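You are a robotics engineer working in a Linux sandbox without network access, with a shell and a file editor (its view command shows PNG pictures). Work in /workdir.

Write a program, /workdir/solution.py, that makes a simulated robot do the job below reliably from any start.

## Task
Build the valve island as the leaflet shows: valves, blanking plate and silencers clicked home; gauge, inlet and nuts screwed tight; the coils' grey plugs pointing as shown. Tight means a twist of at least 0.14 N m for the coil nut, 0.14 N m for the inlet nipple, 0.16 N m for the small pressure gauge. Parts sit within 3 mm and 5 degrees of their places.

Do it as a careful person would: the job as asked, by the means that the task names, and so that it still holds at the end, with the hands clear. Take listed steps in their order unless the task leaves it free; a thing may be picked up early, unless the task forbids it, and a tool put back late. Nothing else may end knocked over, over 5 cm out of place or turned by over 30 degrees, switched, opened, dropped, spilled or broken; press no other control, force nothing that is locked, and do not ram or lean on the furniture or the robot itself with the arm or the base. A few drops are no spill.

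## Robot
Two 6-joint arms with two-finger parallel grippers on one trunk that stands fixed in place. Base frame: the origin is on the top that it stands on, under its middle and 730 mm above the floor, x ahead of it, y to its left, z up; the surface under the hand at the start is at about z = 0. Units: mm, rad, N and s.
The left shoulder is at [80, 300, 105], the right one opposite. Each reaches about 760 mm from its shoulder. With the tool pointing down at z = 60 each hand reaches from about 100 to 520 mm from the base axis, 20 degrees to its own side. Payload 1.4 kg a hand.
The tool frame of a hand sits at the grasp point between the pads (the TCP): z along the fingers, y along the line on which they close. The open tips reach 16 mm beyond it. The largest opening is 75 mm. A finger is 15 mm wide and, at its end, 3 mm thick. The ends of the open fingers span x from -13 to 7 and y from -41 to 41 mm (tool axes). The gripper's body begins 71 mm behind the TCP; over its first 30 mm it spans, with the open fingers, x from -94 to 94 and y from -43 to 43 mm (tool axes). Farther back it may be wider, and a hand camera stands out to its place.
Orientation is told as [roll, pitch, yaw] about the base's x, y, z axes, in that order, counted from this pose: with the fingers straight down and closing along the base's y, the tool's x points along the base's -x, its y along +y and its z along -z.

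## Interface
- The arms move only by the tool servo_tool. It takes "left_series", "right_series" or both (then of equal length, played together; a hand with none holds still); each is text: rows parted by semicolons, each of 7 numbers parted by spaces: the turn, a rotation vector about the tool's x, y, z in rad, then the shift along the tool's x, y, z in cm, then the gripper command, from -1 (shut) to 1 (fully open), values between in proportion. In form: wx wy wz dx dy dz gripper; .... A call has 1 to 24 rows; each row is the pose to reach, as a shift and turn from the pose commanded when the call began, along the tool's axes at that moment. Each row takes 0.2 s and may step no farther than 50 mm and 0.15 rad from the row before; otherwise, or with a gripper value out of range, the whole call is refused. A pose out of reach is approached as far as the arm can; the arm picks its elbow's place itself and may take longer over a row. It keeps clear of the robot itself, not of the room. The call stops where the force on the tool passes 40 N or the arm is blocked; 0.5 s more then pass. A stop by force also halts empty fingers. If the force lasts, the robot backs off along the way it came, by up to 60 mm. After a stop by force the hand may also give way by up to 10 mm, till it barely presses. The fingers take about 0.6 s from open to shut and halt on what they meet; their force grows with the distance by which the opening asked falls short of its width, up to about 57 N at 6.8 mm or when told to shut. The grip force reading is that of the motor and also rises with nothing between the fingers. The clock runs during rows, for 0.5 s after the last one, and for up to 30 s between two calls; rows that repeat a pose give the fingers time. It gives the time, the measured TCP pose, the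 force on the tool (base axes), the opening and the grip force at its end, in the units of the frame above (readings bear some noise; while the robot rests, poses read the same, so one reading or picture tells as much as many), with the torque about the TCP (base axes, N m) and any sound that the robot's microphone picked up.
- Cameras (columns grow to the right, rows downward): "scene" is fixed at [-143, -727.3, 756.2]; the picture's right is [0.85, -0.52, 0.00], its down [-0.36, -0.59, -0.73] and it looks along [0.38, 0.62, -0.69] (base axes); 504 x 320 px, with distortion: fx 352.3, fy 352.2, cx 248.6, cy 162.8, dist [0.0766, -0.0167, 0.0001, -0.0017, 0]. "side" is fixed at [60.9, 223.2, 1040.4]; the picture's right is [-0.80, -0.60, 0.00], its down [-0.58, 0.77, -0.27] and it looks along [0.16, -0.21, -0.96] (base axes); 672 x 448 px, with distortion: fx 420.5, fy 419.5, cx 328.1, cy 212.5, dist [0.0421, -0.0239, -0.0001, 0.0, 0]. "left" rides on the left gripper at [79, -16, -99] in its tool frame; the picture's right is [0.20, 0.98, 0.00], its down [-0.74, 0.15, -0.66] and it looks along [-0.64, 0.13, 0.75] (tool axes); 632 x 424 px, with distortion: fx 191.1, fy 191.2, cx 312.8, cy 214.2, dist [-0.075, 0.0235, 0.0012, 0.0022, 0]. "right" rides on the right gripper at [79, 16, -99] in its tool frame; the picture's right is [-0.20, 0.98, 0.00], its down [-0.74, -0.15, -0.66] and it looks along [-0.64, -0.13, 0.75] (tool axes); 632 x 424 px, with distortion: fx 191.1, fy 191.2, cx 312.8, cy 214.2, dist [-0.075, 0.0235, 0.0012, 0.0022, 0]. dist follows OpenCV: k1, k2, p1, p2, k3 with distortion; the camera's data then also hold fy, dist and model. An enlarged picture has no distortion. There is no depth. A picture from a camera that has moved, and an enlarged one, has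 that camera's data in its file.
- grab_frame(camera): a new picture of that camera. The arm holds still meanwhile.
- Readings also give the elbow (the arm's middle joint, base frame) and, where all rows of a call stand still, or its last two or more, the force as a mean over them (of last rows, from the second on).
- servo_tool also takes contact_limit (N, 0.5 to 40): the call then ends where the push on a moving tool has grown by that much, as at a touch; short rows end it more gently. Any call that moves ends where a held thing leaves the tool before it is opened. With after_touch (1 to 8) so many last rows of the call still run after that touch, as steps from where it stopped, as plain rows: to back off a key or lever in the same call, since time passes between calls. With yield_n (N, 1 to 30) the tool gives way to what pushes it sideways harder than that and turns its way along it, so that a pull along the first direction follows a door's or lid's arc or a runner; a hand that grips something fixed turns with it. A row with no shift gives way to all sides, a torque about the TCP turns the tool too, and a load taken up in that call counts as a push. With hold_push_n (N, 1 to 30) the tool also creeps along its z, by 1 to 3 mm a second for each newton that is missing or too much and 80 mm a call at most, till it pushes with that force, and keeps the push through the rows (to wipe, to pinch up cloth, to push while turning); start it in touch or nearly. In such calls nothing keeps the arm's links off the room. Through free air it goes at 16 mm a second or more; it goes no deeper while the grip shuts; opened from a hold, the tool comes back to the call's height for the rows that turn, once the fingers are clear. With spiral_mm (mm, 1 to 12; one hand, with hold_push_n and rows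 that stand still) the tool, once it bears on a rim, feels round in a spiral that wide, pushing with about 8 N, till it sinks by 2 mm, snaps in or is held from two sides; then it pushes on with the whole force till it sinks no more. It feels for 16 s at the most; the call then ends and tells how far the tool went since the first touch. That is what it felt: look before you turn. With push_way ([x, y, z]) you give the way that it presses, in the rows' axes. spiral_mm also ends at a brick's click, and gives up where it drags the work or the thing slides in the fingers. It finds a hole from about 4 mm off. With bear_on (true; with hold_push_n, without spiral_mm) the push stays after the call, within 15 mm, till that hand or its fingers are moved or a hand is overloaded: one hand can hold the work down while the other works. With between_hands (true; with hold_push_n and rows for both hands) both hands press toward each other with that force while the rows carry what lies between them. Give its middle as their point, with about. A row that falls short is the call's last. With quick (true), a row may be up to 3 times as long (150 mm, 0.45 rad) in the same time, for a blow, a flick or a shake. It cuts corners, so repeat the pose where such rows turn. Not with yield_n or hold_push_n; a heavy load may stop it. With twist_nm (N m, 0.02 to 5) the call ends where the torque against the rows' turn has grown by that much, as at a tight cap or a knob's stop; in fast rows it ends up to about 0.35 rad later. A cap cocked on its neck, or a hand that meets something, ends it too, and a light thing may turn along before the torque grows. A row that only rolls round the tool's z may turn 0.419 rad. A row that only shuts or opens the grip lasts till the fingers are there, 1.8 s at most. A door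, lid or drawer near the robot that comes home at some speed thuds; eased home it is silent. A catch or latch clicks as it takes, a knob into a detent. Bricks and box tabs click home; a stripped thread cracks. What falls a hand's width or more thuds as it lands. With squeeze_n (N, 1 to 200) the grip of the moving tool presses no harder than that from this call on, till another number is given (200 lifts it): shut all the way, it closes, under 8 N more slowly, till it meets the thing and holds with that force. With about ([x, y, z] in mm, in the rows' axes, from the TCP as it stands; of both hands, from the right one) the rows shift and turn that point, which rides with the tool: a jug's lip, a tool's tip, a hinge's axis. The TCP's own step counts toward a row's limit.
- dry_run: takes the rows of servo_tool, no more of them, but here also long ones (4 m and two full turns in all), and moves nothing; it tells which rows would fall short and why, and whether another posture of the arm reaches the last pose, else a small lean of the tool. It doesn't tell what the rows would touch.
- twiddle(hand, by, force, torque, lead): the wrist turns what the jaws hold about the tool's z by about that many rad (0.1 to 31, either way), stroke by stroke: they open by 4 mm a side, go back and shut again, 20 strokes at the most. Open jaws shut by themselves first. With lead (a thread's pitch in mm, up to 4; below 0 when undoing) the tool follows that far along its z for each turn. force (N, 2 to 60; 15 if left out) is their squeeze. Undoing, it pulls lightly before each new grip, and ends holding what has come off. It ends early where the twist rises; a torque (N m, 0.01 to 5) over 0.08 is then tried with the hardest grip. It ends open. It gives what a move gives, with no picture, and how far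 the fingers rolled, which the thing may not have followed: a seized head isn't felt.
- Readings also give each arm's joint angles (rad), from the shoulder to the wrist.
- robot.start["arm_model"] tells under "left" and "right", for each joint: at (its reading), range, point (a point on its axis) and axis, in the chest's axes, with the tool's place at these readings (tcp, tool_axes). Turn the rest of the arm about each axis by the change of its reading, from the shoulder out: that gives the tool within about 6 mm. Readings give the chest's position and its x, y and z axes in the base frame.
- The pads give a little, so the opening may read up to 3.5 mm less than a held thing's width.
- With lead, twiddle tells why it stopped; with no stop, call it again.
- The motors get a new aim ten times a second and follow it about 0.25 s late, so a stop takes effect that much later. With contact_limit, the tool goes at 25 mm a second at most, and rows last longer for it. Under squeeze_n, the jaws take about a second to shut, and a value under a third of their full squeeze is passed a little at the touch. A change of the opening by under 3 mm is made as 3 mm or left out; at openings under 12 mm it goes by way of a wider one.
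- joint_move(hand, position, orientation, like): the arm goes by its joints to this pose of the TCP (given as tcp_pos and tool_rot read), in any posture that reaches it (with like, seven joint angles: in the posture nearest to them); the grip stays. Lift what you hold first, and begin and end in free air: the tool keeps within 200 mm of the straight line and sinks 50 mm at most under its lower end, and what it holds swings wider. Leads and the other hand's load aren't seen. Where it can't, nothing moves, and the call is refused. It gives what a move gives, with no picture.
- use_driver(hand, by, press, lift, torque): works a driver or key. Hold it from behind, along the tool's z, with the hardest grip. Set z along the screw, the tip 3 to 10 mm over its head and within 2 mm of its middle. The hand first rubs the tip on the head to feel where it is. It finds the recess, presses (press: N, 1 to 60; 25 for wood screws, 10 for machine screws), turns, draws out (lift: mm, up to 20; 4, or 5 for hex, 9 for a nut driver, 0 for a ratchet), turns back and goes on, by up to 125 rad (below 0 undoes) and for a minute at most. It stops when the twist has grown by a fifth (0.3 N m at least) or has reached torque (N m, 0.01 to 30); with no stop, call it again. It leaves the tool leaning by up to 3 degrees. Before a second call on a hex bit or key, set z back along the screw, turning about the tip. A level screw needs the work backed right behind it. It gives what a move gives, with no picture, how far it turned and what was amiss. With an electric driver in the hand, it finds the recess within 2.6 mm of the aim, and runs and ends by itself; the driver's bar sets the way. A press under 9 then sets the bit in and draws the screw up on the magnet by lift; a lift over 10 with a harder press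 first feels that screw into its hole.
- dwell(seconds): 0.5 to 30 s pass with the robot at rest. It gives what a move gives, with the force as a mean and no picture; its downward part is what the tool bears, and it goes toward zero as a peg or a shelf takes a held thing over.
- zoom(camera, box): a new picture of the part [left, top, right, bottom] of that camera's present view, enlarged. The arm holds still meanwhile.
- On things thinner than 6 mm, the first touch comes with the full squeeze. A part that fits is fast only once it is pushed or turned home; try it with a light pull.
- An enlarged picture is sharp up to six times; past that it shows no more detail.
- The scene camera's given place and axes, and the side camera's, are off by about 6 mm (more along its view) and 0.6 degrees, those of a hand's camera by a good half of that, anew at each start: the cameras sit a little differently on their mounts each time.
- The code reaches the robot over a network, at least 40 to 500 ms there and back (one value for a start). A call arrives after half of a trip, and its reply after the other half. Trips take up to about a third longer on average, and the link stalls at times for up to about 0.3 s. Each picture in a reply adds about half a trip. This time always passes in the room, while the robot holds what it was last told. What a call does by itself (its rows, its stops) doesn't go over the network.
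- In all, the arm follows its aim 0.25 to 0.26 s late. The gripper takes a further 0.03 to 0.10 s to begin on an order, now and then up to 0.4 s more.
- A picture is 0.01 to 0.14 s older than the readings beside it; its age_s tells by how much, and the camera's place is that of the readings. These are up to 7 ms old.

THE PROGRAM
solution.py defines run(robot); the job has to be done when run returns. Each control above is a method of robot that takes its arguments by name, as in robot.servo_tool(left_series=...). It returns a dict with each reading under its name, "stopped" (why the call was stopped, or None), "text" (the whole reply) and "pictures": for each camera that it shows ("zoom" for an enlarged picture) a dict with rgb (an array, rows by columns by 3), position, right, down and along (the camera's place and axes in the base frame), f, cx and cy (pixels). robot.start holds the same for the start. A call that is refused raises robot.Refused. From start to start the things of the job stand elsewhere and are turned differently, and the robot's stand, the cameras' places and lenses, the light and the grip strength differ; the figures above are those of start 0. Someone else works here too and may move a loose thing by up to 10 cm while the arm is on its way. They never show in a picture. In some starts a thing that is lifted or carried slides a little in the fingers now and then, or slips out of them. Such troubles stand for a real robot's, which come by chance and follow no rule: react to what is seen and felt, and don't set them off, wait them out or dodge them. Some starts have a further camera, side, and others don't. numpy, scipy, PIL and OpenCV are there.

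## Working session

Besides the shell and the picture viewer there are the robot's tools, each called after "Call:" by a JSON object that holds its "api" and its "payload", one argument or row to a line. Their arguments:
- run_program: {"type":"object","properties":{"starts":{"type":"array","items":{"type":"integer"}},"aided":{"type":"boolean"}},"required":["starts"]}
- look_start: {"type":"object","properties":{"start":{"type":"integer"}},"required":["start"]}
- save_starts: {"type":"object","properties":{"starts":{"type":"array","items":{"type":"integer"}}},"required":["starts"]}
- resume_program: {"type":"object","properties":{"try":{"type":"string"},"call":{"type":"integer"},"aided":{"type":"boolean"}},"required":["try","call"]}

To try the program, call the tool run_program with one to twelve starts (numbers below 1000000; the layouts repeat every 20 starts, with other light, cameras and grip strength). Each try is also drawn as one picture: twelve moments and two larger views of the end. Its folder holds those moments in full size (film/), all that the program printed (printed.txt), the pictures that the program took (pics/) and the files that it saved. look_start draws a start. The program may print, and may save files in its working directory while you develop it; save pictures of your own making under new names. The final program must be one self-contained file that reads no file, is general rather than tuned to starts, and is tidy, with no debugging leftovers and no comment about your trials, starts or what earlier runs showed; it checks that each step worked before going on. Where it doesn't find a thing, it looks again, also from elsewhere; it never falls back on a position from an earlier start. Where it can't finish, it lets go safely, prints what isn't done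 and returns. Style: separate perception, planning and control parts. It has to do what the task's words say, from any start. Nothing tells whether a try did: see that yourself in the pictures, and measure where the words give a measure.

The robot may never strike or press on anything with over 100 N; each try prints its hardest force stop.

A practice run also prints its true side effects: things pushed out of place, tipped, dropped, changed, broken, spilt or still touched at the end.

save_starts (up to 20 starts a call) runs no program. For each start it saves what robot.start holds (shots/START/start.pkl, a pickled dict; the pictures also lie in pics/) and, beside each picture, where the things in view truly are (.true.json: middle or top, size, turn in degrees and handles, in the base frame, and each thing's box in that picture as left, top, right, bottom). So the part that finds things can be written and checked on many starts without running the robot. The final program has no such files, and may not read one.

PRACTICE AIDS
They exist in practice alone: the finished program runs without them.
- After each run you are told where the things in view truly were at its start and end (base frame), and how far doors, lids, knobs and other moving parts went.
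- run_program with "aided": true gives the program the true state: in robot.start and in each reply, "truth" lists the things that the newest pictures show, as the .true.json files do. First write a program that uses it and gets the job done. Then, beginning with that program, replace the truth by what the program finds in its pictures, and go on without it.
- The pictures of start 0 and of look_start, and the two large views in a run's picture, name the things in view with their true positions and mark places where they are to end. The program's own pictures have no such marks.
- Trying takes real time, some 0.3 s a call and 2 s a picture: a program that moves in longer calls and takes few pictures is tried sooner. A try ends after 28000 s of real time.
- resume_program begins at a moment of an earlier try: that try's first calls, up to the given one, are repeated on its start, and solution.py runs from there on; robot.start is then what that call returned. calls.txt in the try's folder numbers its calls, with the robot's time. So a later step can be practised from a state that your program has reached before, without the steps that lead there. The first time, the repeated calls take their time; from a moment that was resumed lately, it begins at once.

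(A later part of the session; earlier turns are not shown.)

```bash
cd /workdir && cat src/40_finding.py src/68_screwing.py
```

```text
# ======================================================================================
# Perception: finding the table, the boards, the leaflet and the manifold
# ======================================================================================

TAG_WORTH = 100.0          # mm of matched edges that the sight of the manifold's blue tag is worth


def grid_of(*axes):
    return np.stack(np.meshgrid(*axes, indexing="ij"), -1)


@cache
def haloed(shape, width=20):
    """The shape's big pieces with a strip of bare table round them."""
    (x0, y0, _), (x1, y1, _) = shape.corners.min(0) - width, shape.corners.max(0) + width
    return Shape([solid for solid in shape.solids if solid.radius > 15]
                 + [prism(TABLE, rectangle(x0, x1, y0, y1), -1, 0)], spacing=100)


def find_flat(shape, seeds, pictures, turns=(0,)):
    """The best fit of a big thing that stands on the table near one of the seeds."""
    def lifted(places):
        return shape.radius * ((places[:, 2, 3] / 15) ** 2 + (tilt_of(places) / 0.06) ** 2)

    rounds = [(80, 2, 1), (20, 24, 1), (6, 60, 0.5), (3, 100, 0.25)]
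    places, _ = climb(haloed(shape), seeds, pictures, rounds, np.repeat([10, 0.06], 3), lifted)
    fits = [fit_edges(shape, place @ turn(Z, angle), pictures, (10, 6, 3, 1.5, 0.7), information(30, 0.1))
            for place in places for angle in turns]
    return max(fits, key=lambda fit: fit.matched - EDGE_CHANCE * fit.length)


def seeds_on_table(xs, ys, yaws):
    return on_table(*grid_of(xs, ys, yaws).reshape(-1, 3).T)


def tag_support(place, picture):
    """From -1 to 1: how clearly the blue tag shows where the manifold at this pose has it."""
    middle = TAG.outline.mean(0)
    points = np.pad(middle + np.concatenate([scale * (TAG.outline - middle) for scale in (0.25, 0.6)]), ((0, 0), (0, 1)))
    return picture.evidence(carry(inverse(picture.camera) @ place @ TAG.place, points), BLUE)[0].mean()


def turned_round(first, second):
    return first[:3, 0] @ second[:3, 0] < 0


def find_manifold(picture, near=None, shape=MANIFOLD, anywhere=False):
    """Near where it is thought to be, or anywhere between the arms; only its tag can turn it end for end."""
    def fitted(start, widths=(6, 3, 1.5, 0.7)):
        return fit_edges(shape, start, [picture], widths, information(30, 0.1))

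    def worth(fit):
        tag = tag_support(fit.place, picture)
        doubted = near is not None and turned_round(fit.place, near) and tag < 0.5
        return -np.inf if doubted else fit.matched - 0.5 * fit.length + TAG_WORTH * tag

    if near is None or anywhere:
        seeds = seeds_on_table(np.arange(170, 431, 30), np.arange(-190, 131, 30), circle_steps(20)[:10])
        fit = find_flat(shape, seeds, [picture], (0, np.pi))
    else:
        fit = fitted(near)
        if fit.share < 0.7:
            seeds = near @ as_pose(RANDOM.normal(size=(100, 6)) * [15, 15, 5, 0.02, 0.02, 0.05])
            fit = max(fit, find_flat(shape, seeds, [picture]), key=lambda fit: fit.share)
    if fit.share < 0.75 or tag_support(fit.place, picture) < 0.5:
        starts = [fit.place @ shift(x, 0, 0) @ turn(Z, yaw) for x in np.arange(-84, 85, 12) for yaw in (0, np.pi)]
        fit = max(fit, *map(fitted, starts), key=worth)
    return fitted(fit.place, (0.7, 0.4))


def levelled(place):
    return on_table(*place[:2, 3], yaw_of(place))


def find_board(side, pictures):
    seeds = seeds_on_table(np.arange(220, 441, 30), side * np.arange(160, 501, 30), (-0.2, 0, 0.2))
    fits = {shape: find_flat(shape, seeds, pictures) for shape in (VALVE_BOARD, FITTINGS_BOARD)}
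    shape = max(fits, key=lambda shape: fits[shape].matched - 0.5 * fits[shape].length)
    return Thing(shape, levelled(fits[shape].place)) if fits[shape].share > 0.5 else None


def find_leaflet(pictures):
    seeds = seeds_on_table(np.arange(380, 621, 30), np.arange(-240, 201, 40), (-0.15, 0, 0.15))
    fit = find_flat(LEAFLET, seeds, pictures)
    return Thing(LEAFLET, levelled(fit.place)) if fit.share > 0.45 else None


def find_table(boards, pictures):
    """The table's pose, told by the middle of its far edge; the boards lie about its middle."""
    x, y, _ = np.mean([board.place[:3, 3] for board in boards], 0)
    start, prior = shift(x + TABLE_DEPTH / 2 - 10, y + 20, 0), information([20, 20, 2], [0.003, 0.003, 0.01])
    fits = [fit_edges(TABLE_TOP, start @ shift(0, aside, 0), pictures, (12, 8, 4, 3), prior, expected=start)
            for aside in (-20, 0, 20)]
    return Thing(TABLE_TOP, levelled(max(fits, key=lambda fit: fit.share).place))


# ======================================================================================
# Perception: finding the parts
# ======================================================================================

def best_views(pictures, point, radius, count, others=()):
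    """Sharp pictures of a point from unlike sides."""
    around = point + radius * np.r_[np.eye(3), -np.eye(3)[:2], np.zeros((1, 3))]
    sights, worth = np.array([unit(picture.camera[:3, 3] - point) for picture in pictures]), []
    for picture in pictures:
        local = carry(inverse(picture.camera), around)
        _, seen = picture.evidence(local, np.full(len(around), STEEL))
        seen &= ~hidden_by(others, around, picture.camera[:3, 3], -3)
        worth.append((seen.mean() > 0.6) * seen.mean() ** 2 * picture.focal / norm(local[-1]))
    worth, chosen = np.array(worth), []
    while len(chosen) < count and worth.max(initial=0) > 0:
        chosen.append(worth.argmax())
        worth = worth * np.minimum(norm(sights - sights[chosen[-1]]) / 0.6, 1)
    return [pictures[index] for index in chosen]


def support_gap(shape, places, ground):
    """How far the shape floats above the ground; below 0 when it sinks in."""
    points = carry(places, shape.outline)
    return (points[..., 2] - ground.height(points)).min(-1)


def judge(shape, fit, pictures):
    """Adds the colours' verdict to a fit of edges."""
    distances = [norm(picture.camera[:3, 3] - carry(fit.place, shape.centre)) for picture in pictures]
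    right, seen = np.sum([colour_support(shape, fit.place[None], picture, distance)
                          for picture, distance in zip(pictures, distances)], 0)[:, 0]
    fit.colour = right / max(seen, 1.0)
    fit.score = (right + 10 * (fit.matched - EDGE_CHANCE * fit.length)) / len(pictures)
    return fit


def hole_support(hole, place, picture):
    """In mm^2: how clearly a hole's wall is darker than the black face round it; below 0 if it isn't."""
    def rings(*scales):
        return carry(local, np.pad(np.concatenate([scale * hole.outline for scale in scales]), ((0, 0), (0, 1))))

    local = inverse(picture.camera) @ place @ hole.place
    facing, mouth, face = -unit(local[:3, 3]) @ local[:3, 2], rings(0.4, 0.7, 0.85, 1), rings(1.5, 1.7, 1.9)
    if facing < 0.15 or np.median(picture.evidence(face, np.full(len(face), BLACK))[0]) <= 0:
        return 0.0
    return 300 * np.sqrt(facing) * np.clip((0.5 - picture.shade(mouth) / picture.shade(face)) / 0.2, -1, 1)


def fit_part(kind, starts, pictures, others=(), widths=(2.5, 1.3, 0.7), margin=0.0):
    """The best fit from these poses; or a look-alike turn of it that is better by this margin."""
    def fit(start, bands):
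        found = fit_edges(kind.shape, start, pictures, bands, information(5, 0.15), others)
        judge(kind.shape, found, pictures)
        found.score += sum(hole_support(hole, found.place, picture)
                           for hole, picture in product(kind.holes, pictures)) / len(pictures)
        return found

    best = max((fit(start, widths) for start in starts), key=lambda fit: fit.score)
    if kind.twins and margin < 1:
        best, *twins = (fit(best.place @ twin, (1.3, *widths[-1:] * 2)) for twin in [np.eye(4), *kind.twins])
        best = max(best, *twins, key=lambda fit: fit.score - margin * abs(fit.score) * (fit is not best))
    return best


@cache
def attitudes(kind, rest=None):
    """Unlike turns about the kind's centre: those of one way of resting, or else any."""
    period = 2 * np.pi / min(kind.shape.folds, 12)
    ups = [up for up in sphere_points(26 * min(kind.shape.folds, 3))
           if np.arctan2(up[1], up[0]) % (2 * np.pi) < period] if rest is None else [kind.ups[rest]]
    turns = turn(Z, circle_steps(12)) @ np.array([aligning(up, Z) for up in ups])[:, None]
    turns = turns.reshape(-1, 4, 4) @ inverse(shift(*kind.shape.centre))
    return turns[kind.shape.unlike(turns, 0.2 * kind.shape.radius, 400)]


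def search_part(kind, spot, pictures, ground, others=()):
    """The best fit of a kind, at rest or leaning, that lies about a spot of the table."""
    def dropped(turns):
        places = moved(turns, [*spot[:2], 0])
        return moved(places, -support_gap(shape, places, ground)[:, None] * Z)

    def unlikely(places):
        return shape.radius * np.clip(np.abs(support_gap(shape, places, ground)) - 3, 0, 12)

    shape, reach = kind.shape, 2 + kind.shape.radius / 10
    searches = [climb(shape, dropped(attitudes(kind, rest)), pictures, [(6, 24, 1.6), (3, 30, 0.8), (1, 50, 0.3)],
                      np.array([reach, reach, 1, 0, 0, 0.15]), unlikely) for rest in range(len(kind.ups))]
    rounds = [(30, 8, 1.6), (10, 24, 1), (5, 50, 0.6), (3, 60, 0.3)]
    searches.append(climb(shape, dropped(attitudes(kind)), pictures, rounds, np.repeat([reach, 0.15], 3), unlikely))
    places, scores = map(np.concatenate, zip(*searches))
    if scores.max() < 0.25 * shape.looks[2].mean():
        return Fit(places[0])
    return fit_part(kind, places[scores > 0.6 * scores.max()], pictures, others)


def believable(fit):
    return fit.colour > 0.3 and fit.share > 0.42 and fit.colour + 2 * fit.share > 1.55


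def certain(fit):
    return fit.colour > 0.15 and fit.share > 0.55 and fit.colour + 2 * fit.share > 1.8


class ColourMap:
    """For each cell of the table: how much the pictures speak for each material above it."""

    CELL = 4.0

    def __init__(self, pictures, ground, low, high):
        self.cells = grid_of(*[np.arange(a, b, self.CELL) for a, b in zip(low, high)], [0.0])[:, :, 0]
        self.cells[..., 2] = ground.height(self.cells)
        self.levels = {height: self.gather(pictures, height) for height in (4, 10, 24)}

    def gather(self, pictures, height):
        points = (self.cells + height * Z).reshape(-1, 3)
        sums, counts = np.zeros((STEEL, len(points))), np.zeros(len(points))
        for picture in pictures:
            local = carry(inverse(picture.camera), points)
            inside = np.flatnonzero(picture.holds(picture.pixels(local)) & (local[:, 2] > 20))
            odds, seen = picture.evidence(local[inside], np.arange(STEEL)[:, None])
            sums[:, inside] += odds
            counts[inside] += seen
        return (sums / np.maximum(counts, 1.5)).reshape(STEEL, *self.cells.shape[:2])

    def peaks(self, materials, count):
        """The spots where these materials show most."""
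        odds = np.max([cv2.GaussianBlur(self.levels[height][material], (0, 0), 1.2)
                       for height in (10, 24) for material in materials], 0)
        odds = cv2.GaussianBlur(odds, (0, 0), 1.0) - 9 * (self.cells[..., 2] > 95)
        tops = (odds == cv2.dilate(odds, np.ones((7, 7)))) & (odds > -0.35)
        return self.cells[tops][np.argsort(-odds[tops])[:count]]

    def clutter(self):
        """The cells that show neither table nor board."""
        bare = self.levels[4][[TABLE, WOOD]].max(0)
        return self.cells[(bare < -0.1) & np.isin(self.cells[..., 2].round(), (0, BOARD_TOP))]


def overlap(first, second):
    """The share of the smaller thing that lies within the other."""
    small, big = sorted((first, second), key=lambda thing: thing.shape.radius)
    if norm(small.centre - big.centre) > small.shape.radius + big.shape.radius:
        return 0.0
    points = small.shape.centre + 0.7 * (small.shape.outline - small.shape.centre)
    return (big.shape.depth(carry(inverse(big.place) @ small.place, points)) > -1).mean()


def find_parts(wanted, pictures, colours, ground, known):
    """The best fits for the wanted {kind: number} that keep out of the known things."""
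    found = []
    for kind, number in wanted.items():
        for spot in colours.peaks(kind.colours, 2 * number + 2 + 8 * (BLACK in kind.colours)):
            taken = [thing for thing, fit in found if fit.share > 0.6 and fit.colour > 0.65]
            if any(thing.shape.depth(carry(inverse(thing.place), [spot + 10 * Z]))[0] > 0
                   for thing in [*known, *taken] if thing.kind or thing.shape is FOOT_PLATE):
                continue
            near = [thing for thing in [*known, *taken] if norm(thing.centre - spot) < thing.shape.radius + 60]
            views = best_views(pictures, spot + 12 * Z, 12, 4, near)
            fit = views and search_part(kind, spot, views, ground, near)
            if fit and believable(fit):
                found.append((Thing(kind.shape, fit.place, kind), fit))
    chosen = []
    for thing, fit in sorted(found, key=lambda pair: -pair[1].score * pair[1].share ** 2):
        if (sum(other.kind is thing.kind for other in chosen) < wanted[thing.kind]
                and all(overlap(thing, other) < 0.2 for other in [*known, *chosen] if other.kind)):
            chosen.append(thing)
    return chosen
# ======================================================================================
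# Control: screwing a part in with the fingers
# ======================================================================================

ROLL, PITCH, SCREW_PLAY = 2.6, 1.0, 4.0
SNUG, PAD_FRICTION = 0.22, 0.4                           # N m at which a thread is down
TIGHTER = 2.4                                            # covers the joints' friction in the reading


class Screwer:
    """Turns the part that a fitter holds in the mouth of its seat."""

    def __init__(self, fitter):
        self.fitter, self.arm, self.move, self.seat = fitter, fitter.arm, fitter.move, fitter.seat
        self.heading = yaw_of(fitter.way @ self.move.grasp @ TOOL_DOWN)
        self.back, self.on = self.roll_range()

    def tool_for(self, height, roll):
        """The upright tool on the seat's axis, rolled on from how it brought the part."""
        return self.fitter.frame @ on_table(0, 0, self.heading - roll, height) @ TOOL_DOWN

    def roll_range(self):
        """How far back and on the open hand can roll."""
        (height, width), rolls = self.seat.wrench, np.arange(-ROLL, ROLL + 0.01, 0.1)
        joints, middle = self.arm.joints_for(self.tool_for(height, rolls)), len(rolls) // 2
        fine = joint_margin(joints) > 0.04
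        ends, rest = room_for(self.arm, joints[fine], opening_for(width, SCREW_PLAY),
                              self.fitter.cell.relief(self.arm, [self.move.part]))
        fine[fine] = (ends > 1) & (rest > 2.4)
        fine &= np.abs(joints[:, 5] - joints[middle, 5] - rolls) < 2
        return -0.1 * fine[:middle][::-1].cumprod().sum(), 0.1 * fine[middle + 1:].cumprod().sum()

    def grip(self, width, torque):
        """Shuts the fingers so that they slip at about this torque."""
        self.arm.set_opening(0, squeeze_n=float(1000 * torque / (PAD_FRICTION * width)))
        if not self.move.holds:
            raise Lost(self.move.part)

    def regrip(self, height, width, torque, stroke):
        """Opens, rolls back and grips; returns the tool's pose, and the stroke that there is room for."""
        arm, share = self.arm, np.linspace(0, 1, 30)[1:]
        arm.relax()
        arm.set_opening(opening_for(width, SCREW_PLAY))
        now = yaw_of(inverse(self.tool_for(height, 0)) @ arm.tool)
        start = min(max(self.back, self.on - stroke), now)
        arm.trace(self.tool_for(height + 5 * np.sin(np.pi * share) ** 0.5, now + (start - now) * share), 20.0)
        self.grip(width, torque)
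        with suppress(Lost):
            self.fitter.sight_manifold(arm.shoot(self.fitter.frame[:3, 3], 60))
        return self.tool_for(height, start), min(self.on - start, stroke)

    def twist(self, tool, angle, press=0.0):
        """Turns about the seat's axis; returns the tool's new pose."""
        arm, frame = self.arm, self.fitter.frame
        tools = frame @ turn(Z, -np.linspace(0, angle, 30)[1:]) @ inverse(frame) @ tool
        leads = [arm.lead_for(joints, -press * Z) for joints in arm.joints_for(tools)]
        arm.trace(tools, 20.0, np.array(leads), hold=2)
        return tools[-1]

    def run_down(self):
        """Long strokes with a grip that slips once the part is down."""
        height, width, turned = self.fitter.standing[2, 3], self.move.width, 0.0
        lowest = max((self.fitter.way @ self.move.grasp)[2, 3], self.seat.wrench[0])
        tool, stroke = self.fitter.tool_for(height), self.on
        self.grip(width, SNUG)
        for _ in range(60):
            if stroke > 0.15:
                self.twist(tool, stroke, 2.0 * (turned < 2 * np.pi))
                turned += stroke
            left = height - PITCH * turned / (2 * np.pi)
            if self.arm.moment[2] > 0.6 * SNUG or left < -2:
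                break
            tool, stroke = self.regrip(lowest + max(left, 0), width, SNUG, ROLL)

    def tighten(self):
        """Short turns with an ever firmer grip, till the twist is well over what counts as tight."""
        wanted, most = TIGHTER * self.seat.torque, 0.0
        for firmness in np.minimum(0.9 + 0.3 * np.arange(8), 2):
            tool, stroke = self.regrip(*self.seat.wrench, firmness * wanted, 1.2)
            for _ in range(round(stroke / 0.1)):
                tool = self.twist(tool, 0.1)
                most = max(most, self.arm.moment[2])
                if most > wanted:
                    return True
        return most > 0.7 * wanted

    def screw_in(self):
        """Tells whether the part got tight."""
        self.run_down()
        return self.tighten()
```

```bash
cd /workdir && cat src/30_pictures.py src/35_calibration.py
```

```text
# ======================================================================================
# Perception: pictures, and how well a model at a pose agrees with them
# ======================================================================================

# Colour clusters: material, share, then the mean and the spread of log(red / green),
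# log(blue / green) and log brightness, with the table's colour brought to TABLE_COLOUR.
TABLE_COLOUR = np.array([84.0, 102.0, 83.0])
PALETTE = [
    (TABLE, 0.97, -0.18, -0.19, 4.58, 0.021, 0.025, 0.17),
    (TABLE, 0.02, -0.19, -0.20, 4.30, 0.025, 0.029, 0.26),
    (TABLE, 0.01, -0.03, -0.16, 4.05, 0.065, 0.070, 0.28),
    (WOOD, 0.95, 0.16, -0.40, 4.86, 0.023, 0.029, 0.16),
    (WOOD, 0.05, 0.18, -0.45, 4.45, 0.023, 0.036, 0.25),
    (ALU, 0.64, 0.03, -0.13, 5.01, 0.022, 0.032, 0.20),
    (ALU, 0.19, 0.05, -0.19, 4.55, 0.029, 0.035, 0.25),
    (ALU, 0.17, -0.02, -0.06, 5.31, 0.037, 0.037, 0.14),
    (WHITE, 0.79, 0.00, -0.09, 5.13, 0.024, 0.031, 0.20),
    (WHITE, 0.12, 0.04, -0.15, 4.50, 0.036, 0.056, 0.39),
    (WHITE, 0.09, -0.05, -0.03, 5.30, 0.045, 0.036, 0.12),
    (GREY, 0.75, -0.02, -0.04, 4.75, 0.020, 0.025, 0.24),
    (GREY, 0.13, 0.04, -0.13, 4.17, 0.035, 0.050, 0.44),
    (GREY, 0.12, 0.11, -0.27, 3.82, 0.027, 0.060, 0.24),
    (BLACK, 0.37, 0.03, -0.07, 3.45, 0.033, 0.044, 0.43),
    (BLACK, 0.31, -0.01, -0.02, 4.27, 0.022, 0.029, 0.21),
    (BLACK, 0.20, 0.19, -0.37, 3.44, 0.039, 0.078, 0.52),
    (BLACK, 0.11, 0.02, -0.17, 3.05, 0.120, 0.069, 0.38),
    (BRASS, 0.46, 0.22, -0.82, 4.30, 0.040, 0.083, 0.33),
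    (BRASS, 0.35, 0.38, -1.18, 3.97, 0.046, 0.119, 0.27),
    (BRASS, 0.12, 0.15, -0.64, 4.79, 0.046, 0.094, 0.31),
    (BRASS, 0.05, 0.05, -0.24, 4.77, 0.074, 0.136, 0.44),
    (BRASS, 0.02, 0.18, -0.95, 3.66, 0.095, 0.119, 0.32),
    (RED, 0.65, 1.33, -0.27, 3.63, 0.120, 0.084, 0.36),
    (RED, 0.27, 1.08, -0.18, 4.19, 0.118, 0.069, 0.36),
    (RED, 0.05, 0.72, -0.42, 3.63, 0.236, 0.113, 0.46),
    (RED, 0.03, 1.02, -0.27, 3.07, 0.140, 0.110, 0.39),
    (BLUE, 0.43, -0.49, 0.52, 4.43, 0.111, 0.090, 0.40),
    (BLUE, 0.41, -0.61, 0.56, 4.13, 0.135, 0.079, 0.41),
    (BLUE, 0.09, -0.21, 0.29, 3.63, 0.121, 0.091, 0.63),
    (BLUE, 0.07, 0.03, -0.01, 4.13, 0.100, 0.148, 0.63),
    (GREEN, 0.35, -0.68, -0.55, 4.32, 0.100, 0.078, 0.30),
    (GREEN, 0.34, -0.90, -0.69, 3.92, 0.105, 0.074, 0.33),
    (GREEN, 0.23, -0.47, -0.83, 3.29, 0.187, 0.107, 0.38),
    (GREEN, 0.07, -0.13, -0.62, 4.03, 0.130, 0.120, 0.39),
]
ODD_COLOUR = -5.0          # log density granted to any colour in the background
RARITY = 3.5               # log of how much rarer a part's material is than table or board
EDGE_CHANCE = 0.35         # match that a model's edge finds where there is none
RANDOM = np.random.default_rng(0)


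def colour_features(rgb):
    red, green, blue = np.moveaxis(np.log(np.asarray(rgb, np.float32) + 8), -1, 0)
    return np.stack([red - green, blue - green, (red + green + blue) / 3], -1)


class Palette:
    """Looks up each material's log density for a colour."""

    LOW, STEP = np.array([-1.5, -1.9, 2.0]), np.array([0.025, 0.03, 0.12])
    SIZE = (140, 100, 34)

    def __init__(self):
        axes = [low + step * np.arange(size)
                for low, step, size in zip(self.LOW, self.STEP, self.SIZE)]
        density = np.full((STEEL + 1, *self.SIZE), 1e-9, np.float32)
        for material, share, *numbers in PALETTE:
            for part, widening in ((0.95, 1.25), (0.05, 3.0)):
                bells = [np.exp(-0.5 * ((axis - mean) / spread) ** 2) / (2.5 * spread) for
                         axis, mean, spread in zip(axes, numbers[:3], widening * np.array(numbers[3:]))]
                density[material] += part * share * np.einsum("i,j,k", *bells)
        self.density = np.log(density).reshape(STEEL + 1, -1)
        expected = self.density - np.where(np.arange(STEEL + 1) <= WOOD, 0, RARITY)[:, None]
        self.rival = np.array([np.delete(expected, material, 0).max(0).clip(ODD_COLOUR)
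                               for material in range(STEEL + 1)], np.float32)

    def odds(self, codes, materials, behind):
        """From -1 to 1: how much the colours speak for the materials, against what may be behind."""
        rival = self.rival[materials, codes]
        rival = np.where(behind == TABLE, rival, np.maximum(rival, self.density[behind, codes]))
        return np.clip((self.density[materials, codes] - rival) / 3, -1, 1) * (materials != STEEL)

    def codes(self, rgb):
        cells = np.rint((colour_features(rgb) - self.LOW) / self.STEP).astype(np.int32)
        return np.ravel_multi_index(np.moveaxis(cells, -1, 0), self.SIZE, mode="clip").astype(np.int32)


COLOURS = Palette()


def white_balance(images):
    """Channel gains that bring the commonest greenish colour, the table's, to TABLE_COLOUR."""
    pixels = np.concatenate([cv2.blur(image, (5, 5))[::5, ::5].reshape(-1, 3) for image in images])
    features, middle = colour_features(pixels), colour_features(TABLE_COLOUR)
    for reach in (0.17, 0.12, 0.08, 0.06):
        near = (norm(features[:, :2] - middle[:2]) < reach) & (features[:, 2] > 4.0)
        if not near.any():
            return np.ones(3)
        middle = np.median(features[near], 0)
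    return TABLE_COLOUR / np.median(pixels[near], 0)


class Picture:
    """An undistorted picture, its camera's pose and what stands in front of the scene."""

    def __init__(self, data, camera, gains, arm=None, joints=None):
        self.data, self.rgb, self.camera, self.gains = data, data["rgb"], camera, gains
        self.arm, self.joints = arm, joints                 # which took it, and in what posture
        self.focal, self.centre = data["f"], np.array([data["cx"], data["cy"]])
        self.size = np.array(self.rgb.shape[1::-1])
        self.in_front = []                                  # (shape, pose in the camera's frame)
        self.behind = np.full(self.rgb.shape[:2], TABLE, np.uint8)

    def recalibrate(self):
        """Places the camera by what is now known of its arm."""
        self.camera = self.arm.tool_at(self.joints) @ self.arm.mount

    @cached_property
    def smooth(self):
        return cv2.GaussianBlur(self.rgb.astype(np.float32), (0, 0), 0.8)

    @cached_property
    def codes(self):
        return COLOURS.codes(self.smooth * self.gains.astype(np.float32))

    @cached_property
    def open(self):
        mask = np.ones(self.rgb.shape[:2], np.uint8)
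        for shape, place in self.in_front:
            for solid in shape.solids:
                self.paint(mask, carry(place, solid.corners), 0, 0.5)
        return mask > 0

    def pixels(self, local):
        return local[..., :2] / np.maximum(local[..., 2:], 5) * self.focal + self.centre

    def holds(self, pixels, border=1):
        return ((pixels >= border) & (pixels < self.size - 1 - border)).all(-1)

    def paint(self, image, corners, value, grown):
        """Fills the outline of a convex piece, given in the camera's frame."""
        ahead, back = corners[corners[:, 2] > 10], corners[corners[:, 2] <= 10]
        if len(ahead):
            share = (ahead[:, None, 2:] - 10) / (ahead[:, None, 2:] - back[:, 2:])
            cuts = (ahead[:, None] + share * (back - ahead[:, None])).reshape(-1, 3)
            outline = cv2.convexHull(np.rint(self.pixels(np.r_[ahead, cuts])).astype(np.int32))
            cv2.fillConvexPoly(image, outline, value)
            width = int(2 * grown * self.focal / ahead[:, 2].mean())
            cv2.polylines(image, [outline], True, value, max(width, 1))

    def expect(self, things):
        """Notes the known things, whose colours then don't speak for anything else."""
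        self.behind[:] = TABLE
        pieces = [(carry(inverse(self.camera) @ place, solid.corners), solid.material)
                  for shape, place in things for solid in shape.solids
                  if solid.material not in (WOOD, STEEL)]
        for corners, material in sorted(pieces, key=lambda piece: -norm(piece[0].mean(0))):
            self.paint(self.behind, corners, material, 1.5)

    def indices(self, pixels):
        return tuple(np.moveaxis(np.rint(pixels.clip(0, self.size - 1)).astype(np.int32), -1, 0)[::-1])

    def shade(self, local):
        """The brightness that the darkest quarter of these points stays under."""
        return np.percentile(self.smooth[self.indices(self.pixels(local))].mean(-1), 25) + 0.3

    def evidence(self, local, materials):
        """For points in the camera's frame: from -1 to 1 for their material; and if seen."""
        pixels = self.pixels(local)
        row, column = self.indices(pixels)
        seen = self.holds(pixels) & self.open[row, column] & (local[..., 2] > 20)
        return seen * COLOURS.odds(self.codes[row, column], materials, self.behind[row, column]), seen

    def edges_across(self, pixels, normals, reach):
        """Along each normal: where the picture has edges, and how clear they are (0 to 1)."""
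        step = max(0.7, reach / 14)
        offsets = np.arange(-int(reach / step) - 2, int(reach / step) + 3) * step
        line = pixels[:, None] + offsets[:, None] * normals[:, None]
        aside = 1.5 * normals[:, None, ::-1] * [-1, 1]
        profile = sum(cv2.remap(self.smooth, (line + k * aside).astype(np.float32), None,
                                cv2.INTER_LINEAR, borderMode=cv2.BORDER_REPLICATE)
                      for k in (-1, 0, 1)) / 3
        slope = (profile[:, 2:] - profile[:, :-2]) / (2 * min(step, 1.5))
        level = cv2.blur(profile, (5, 1))[:, 2:-2] + 25
        before, here, after = (norm(part / level)
                               for part in (slope[:, :-2], slope[:, 1:-1], slope[:, 2:]))
        peak = (here > before) & (here >= after)
        lean = (before - after) / np.minimum(before - 2 * here + after, -1e-9)
        return offsets[2:-2] + 0.5 * step * lean * peak, peak * here ** 2 / (here ** 2 + 0.04 ** 2)


def colour_support(shape, places, picture, distance):
    """For each pose: the area (mm^2 at that distance) with the right colours, and all that is seen."""
    points, materials, areas = shape.looks
    local = inverse(picture.camera) @ places
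    eyes = inverse(local)[:, :3, 3] - shape.centre
    sight = (eyes @ shape.SIGHTS.T).argmax(1)
    odds, seen = picture.evidence(carry(local, points[sight]), materials[sight])
    area = areas[sight] * (distance / norm(eyes)) ** 2
    return odds.mean(1) * area, (seen & (materials[sight] != STEEL)).mean(1) * area


def hidden_by(things, points, eye, grown):
    hidden = np.zeros(len(points), bool)
    for shape, place in things:
        back = inverse(place)
        hidden |= shape.hides(carry(back, points), carry(back, eye), grown)
    return hidden


def colours_in_place(shape, place, picture, others):
    """Of the area that the others leave in view: how much has the right colours, and all of it."""
    (points, materials, areas), eye = shape.looks, picture.camera[:3, 3]
    sight = (shape.SIGHTS @ (carry(inverse(place), eye) - shape.centre)).argmax()
    points, materials = carry(place, points[sight]), materials[sight]
    odds, seen = picture.evidence(carry(inverse(picture.camera), points), materials)
    seen &= (materials != STEEL) & ~hidden_by(others, points, eye, 1.0)
    return areas[sight] * np.array([(odds * seen).mean(), seen.mean()])


class EdgeMatch:
    """The edges of a shape at a pose beside those of a picture, linear in a change of pose."""

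    def __init__(self, shape, place, picture, width, others):
        local = inverse(picture.camera) @ place
        shown = shape.visible_edges(inverse(local)[:3, 3])
        points = carry(local, shape.points[shown])
        seen = (points[:, 2] > 20) & picture.holds(picture.pixels(points), 2)
        nearby = [(other, inverse(picture.camera) @ at) for other, at in others]
        for other, at in picture.in_front + nearby:
            back = inverse(at)
            seen[seen] = ~other.hides(carry(back, points[seen]), back[:3, 3], 0.7)
        self.shown, points = shown[seen], points[seen]
        self.length = 0.0
        if len(points) < 4:
            return
        pixels, scale = picture.pixels(points), picture.focal / points[:, 2]
        ahead = points + 0.01 * shape.tangents[self.shown] @ local[:3, :3].T
        along = (picture.pixels(ahead) - pixels) / 0.01
        normals = unit(along)[:, ::-1] * [-1, 1]
        self.weights = shape.lengths[self.shown] * np.clip(norm(along) / scale, 0, 1)
        self.length = self.weights.sum()
        self.width = max(1.0, width * np.median(scale))
        self.offsets, self.clarity = picture.edges_across(pixels, normals, 2.5 * self.width)
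        slant = -(normals * points[:, :2]).sum(1) / points[:, 2]
        self.pull = np.c_[normals, slant] * scale[:, None] @ local[:3, :3]
        self.rates = np.c_[self.pull, np.cross(shape.points[self.shown], self.pull)]

    def after(self, step):
        """Each point's distance from its best edge, and the match with it."""
        errors = self.offsets - (self.rates @ step)[:, None]
        match = self.clarity * np.exp(-0.5 * (errors / self.width) ** 2)
        best = np.arange(len(match)), match.argmax(1)
        return errors[best], match[best]

    def equations(self, step):
        errors, match = self.after(step)
        weighted = self.rates.T * (match * self.weights / (4 * self.width ** 2))
        return weighted @ self.rates, weighted @ errors, match @ self.weights


@dataclass
class Fit:
    place: np.ndarray
    matched: float = 0.0                     # mm of the model's edges that the pictures show
    length: float = 0.0                      # mm that they should show
    information: np.ndarray = None
    slack: list = field(default_factory=list)
    colour: float = 0.0                      # from -1 to 1: how well the colours agree
    score: float = 0.0                       # all evidence for it, in mm^2

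    @property
    def share(self):
        return self.matched / max(self.length, 1e-6)


def information(shift_spread, turn_spread):
    spread = np.r_[np.broadcast_to(shift_spread, 3), np.broadcast_to(turn_spread, 3)]
    return np.diag(1.0 / spread ** 2)


def fit_edges(shape, start, pictures, widths, prior, others=(), expected=None):
    """Draws the shape's edges onto the pictures', from ever narrower bands (mm).

    Of several pictures each may be a little off by itself, as the joints have play."""
    expected = start if expected is None else expected
    play = information(0.8, 0.004) if len(pictures) > 1 else information(1e-3, 1e-5)
    fit = Fit(start, information=prior, slack=[np.zeros(6) for _ in pictures])
    for width in widths:
        matches = [(EdgeMatch(shape, fit.place @ as_pose(slack), picture, width, others), slack)
                   for picture, slack in zip(pictures, fit.slack)]
        matches = [(match, slack, slack.copy()) for match, slack in matches if match.length]
        step, departure = np.zeros(6), between(expected, fit.place)
        for _ in range(5):
            fit.information, push, fit.matched = prior.copy(), -prior @ (departure + step), 0.0
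            terms = []
            for match, slack, first in matches:
                stiffness, pull, matched = match.equations(step + slack - first)
                give, own = np.linalg.inv(stiffness + play), pull - play @ slack
                fit.information += stiffness - stiffness @ give @ stiffness
                push += pull - stiffness @ give @ own
                fit.matched += matched
                terms.append((slack, give, own, stiffness))
            change = np.linalg.solve(fit.information, push)
            step += change
            for slack, give, own, stiffness in terms:
                slack += give @ (own - stiffness @ change)
        fit.place, fit.length = fit.place @ as_pose(step), sum(m[0].length for m in matches)
    return fit


def climb(shape, seeds, pictures, rounds, spread, penalty=None):
    """Improves the poses by random steps, for their colours, and keeps the best unlike ones.

    Each round: poses kept, steps tried from each, their size in units of the spread (base axes)."""
    distances = [np.median(norm(carry(seeds, [shape.centre])[:, 0] - picture.camera[:3, 3]))
                 for picture in pictures]
    for kept, tries, size in rounds:
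        steps = RANDOM.normal(size=(len(seeds), tries, 6)) * spread * size
        steps[:, 0] = 0
        steps[:, 1:tries // 2, 3:] = 0
        centres = pose(position=carry(seeds, [shape.centre]))
        trials = (centres @ as_pose(steps) @ inverse(centres) @ seeds[:, None]).reshape(-1, 4, 4)
        scores = np.mean([colour_support(shape, trials, picture, distance)[0]
                          for picture, distance in zip(pictures, distances)], 0)
        scores = (scores - penalty(trials) if penalty else scores).reshape(-1, tries)
        seeds = trials[np.arange(len(seeds)) * tries + scores.argmax(1)]
        order = np.argsort(-scores.max(1))
        seeds, scores = seeds[order], scores.max(1)[order]
        chosen = shape.unlike(seeds, 2.5 * spread[0] * size + 1, kept)
        seeds, scores = seeds[chosen], scores[chosen]
    return seeds, scores
# ======================================================================================
# Perception: calibration of the arms and their cameras
# ======================================================================================

def find_mount(pictures, given_mount):
    """Where the camera sits on the hand, from pictures of the fingers: (picture, gap), ..."""
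    prior, tool = information(4.0, 0.006), inverse(given_mount)
    views = [(finger_outline(gap), Picture(picture.data, np.eye(4), picture.gains))
             for picture, gap in pictures]
    starts = [tool @ shift(x, y, z) for x, z in ((0, 0), (3, 3), (-3, -3), (4, -4), (-4, 4))
              for y in (-4, 0, 4)]
    fit = max((fit_edges(views[0][0], start, [views[0][1]], (3, 1.5, 0.7, 0.3), prior, expected=tool)
               for start in starts), key=lambda fit: fit.share)
    for shape, picture in views[1:]:
        fit = fit_edges(shape, fit.place, [picture], (1, 0.5, 0.3), fit.information)
    return inverse(fit.place) if fit.share > 0.35 else given_mount


@dataclass
class Sighting:
    arm: object
    joints: np.ndarray
    thing: object
    seen: np.ndarray                  # the thing's pose in the camera's frame
    weight: np.ndarray                # turns an error of that pose into standard deviations


class Calibration:
    """Finds the arms' errors that let all sightings of things on the table agree.

    For each arm: the joints' zeros, the camera's mount, and the tool's offset at the start."""

    PLAY = np.array([3, 1.5, 1.5, 2, 3, 3]) * 1e-3
    SPREAD = np.r_[0.015, 0.012, 0.02, 0.05, 0.03, 0.03, 0.5, 0.5, 1.5, [0.003] * 3, 3, 1.5, 3]

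    def __init__(self, arms):
        self.arms, self.sightings = arms, []
        self.mounts = np.array([arm.mount for arm in arms])
        self.values = np.zeros((len(arms), len(self.SPREAD)))

    def add(self, picture, thing, fit):
        arm = picture.arm
        seen = inverse(picture.camera) @ fit.place
        wobble = between(arm.tool_at(picture.joints) @ arm.mount @ seen,
                         arm.tool_at(picture.joints + np.diag(self.PLAY)) @ arm.mount @ seen)
        spread = (4 * np.linalg.inv(fit.information) + wobble.T @ wobble
                  + np.linalg.inv(information(0.3, 0.001)))
        weight = np.linalg.inv(np.linalg.cholesky(spread))
        self.sightings.append(Sighting(arm, picture.joints, thing, seen, weight))

    def unpack(self, values):
        own, places = values[:self.values.size].reshape(self.values.shape), values[self.values.size:]
        feet = np.array([arm.base + offset - arm.start_rates @ zeros
                         for arm, zeros, offset in zip(self.arms, own[:, :6], own[:, 12:])])
        return own[:, :6], self.mounts @ as_pose(own[:, 6:12]), feet, on_table(*places.reshape(-1, 3).T)

    def solve(self):
        """Updates the arms and the things; returns how well each sighting fits, from 0 to 1."""
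        things = list(dict.fromkeys(sighting.thing for sighting in self.sightings))
        arm_of = np.array([self.arms.index(sighting.arm) for sighting in self.sightings])
        thing_of = np.array([things.index(sighting.thing) for sighting in self.sightings])
        joints, seen, weights = (np.array([getattr(sighting, name) for sighting in self.sightings])
                                 for name in ("joints", "seen", "weight"))
        firmness = np.r_[np.tile(self.SPREAD ** -2, len(self.arms)), np.full(3 * len(things), 1e-12)]

        def errors(values):
            zeros, mounts, feet, places = self.unpack(values)
            found = forward(feet[arm_of], joints + zeros[arm_of]) @ mounts[arm_of] @ seen
            return (weights @ between(found, places[thing_of])[..., None])[..., 0]

        values = np.concatenate([*self.values,
                                 *[[*thing.place[:2, 3], yaw_of(thing.place)] for thing in things]])
        for scale in (1e3, 100, 30, 15, 15, 15):
            now = errors(values)
            trust = 1 / (1 + (now ** 2).sum(1) / scale)
            rates = np.array([(errors(values + 1e-5 * change) - now).ravel() / 1e-5
                              for change in np.eye(len(values))])
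            trusted = rates * np.repeat(trust, 6)
            values = values - np.linalg.solve(trusted @ rates.T + np.diag(firmness),
                                              trusted @ now.ravel() + firmness * values)
        self.values = values[:self.values.size].reshape(self.values.shape)
        *own, places = self.unpack(values)
        for arm, zeros, mount, foot in zip(self.arms, *own):
            arm.errors, arm.mount, arm.foot = zeros, mount, foot
        for thing, place in zip(things, places):
            thing.place = place
        return trust
```

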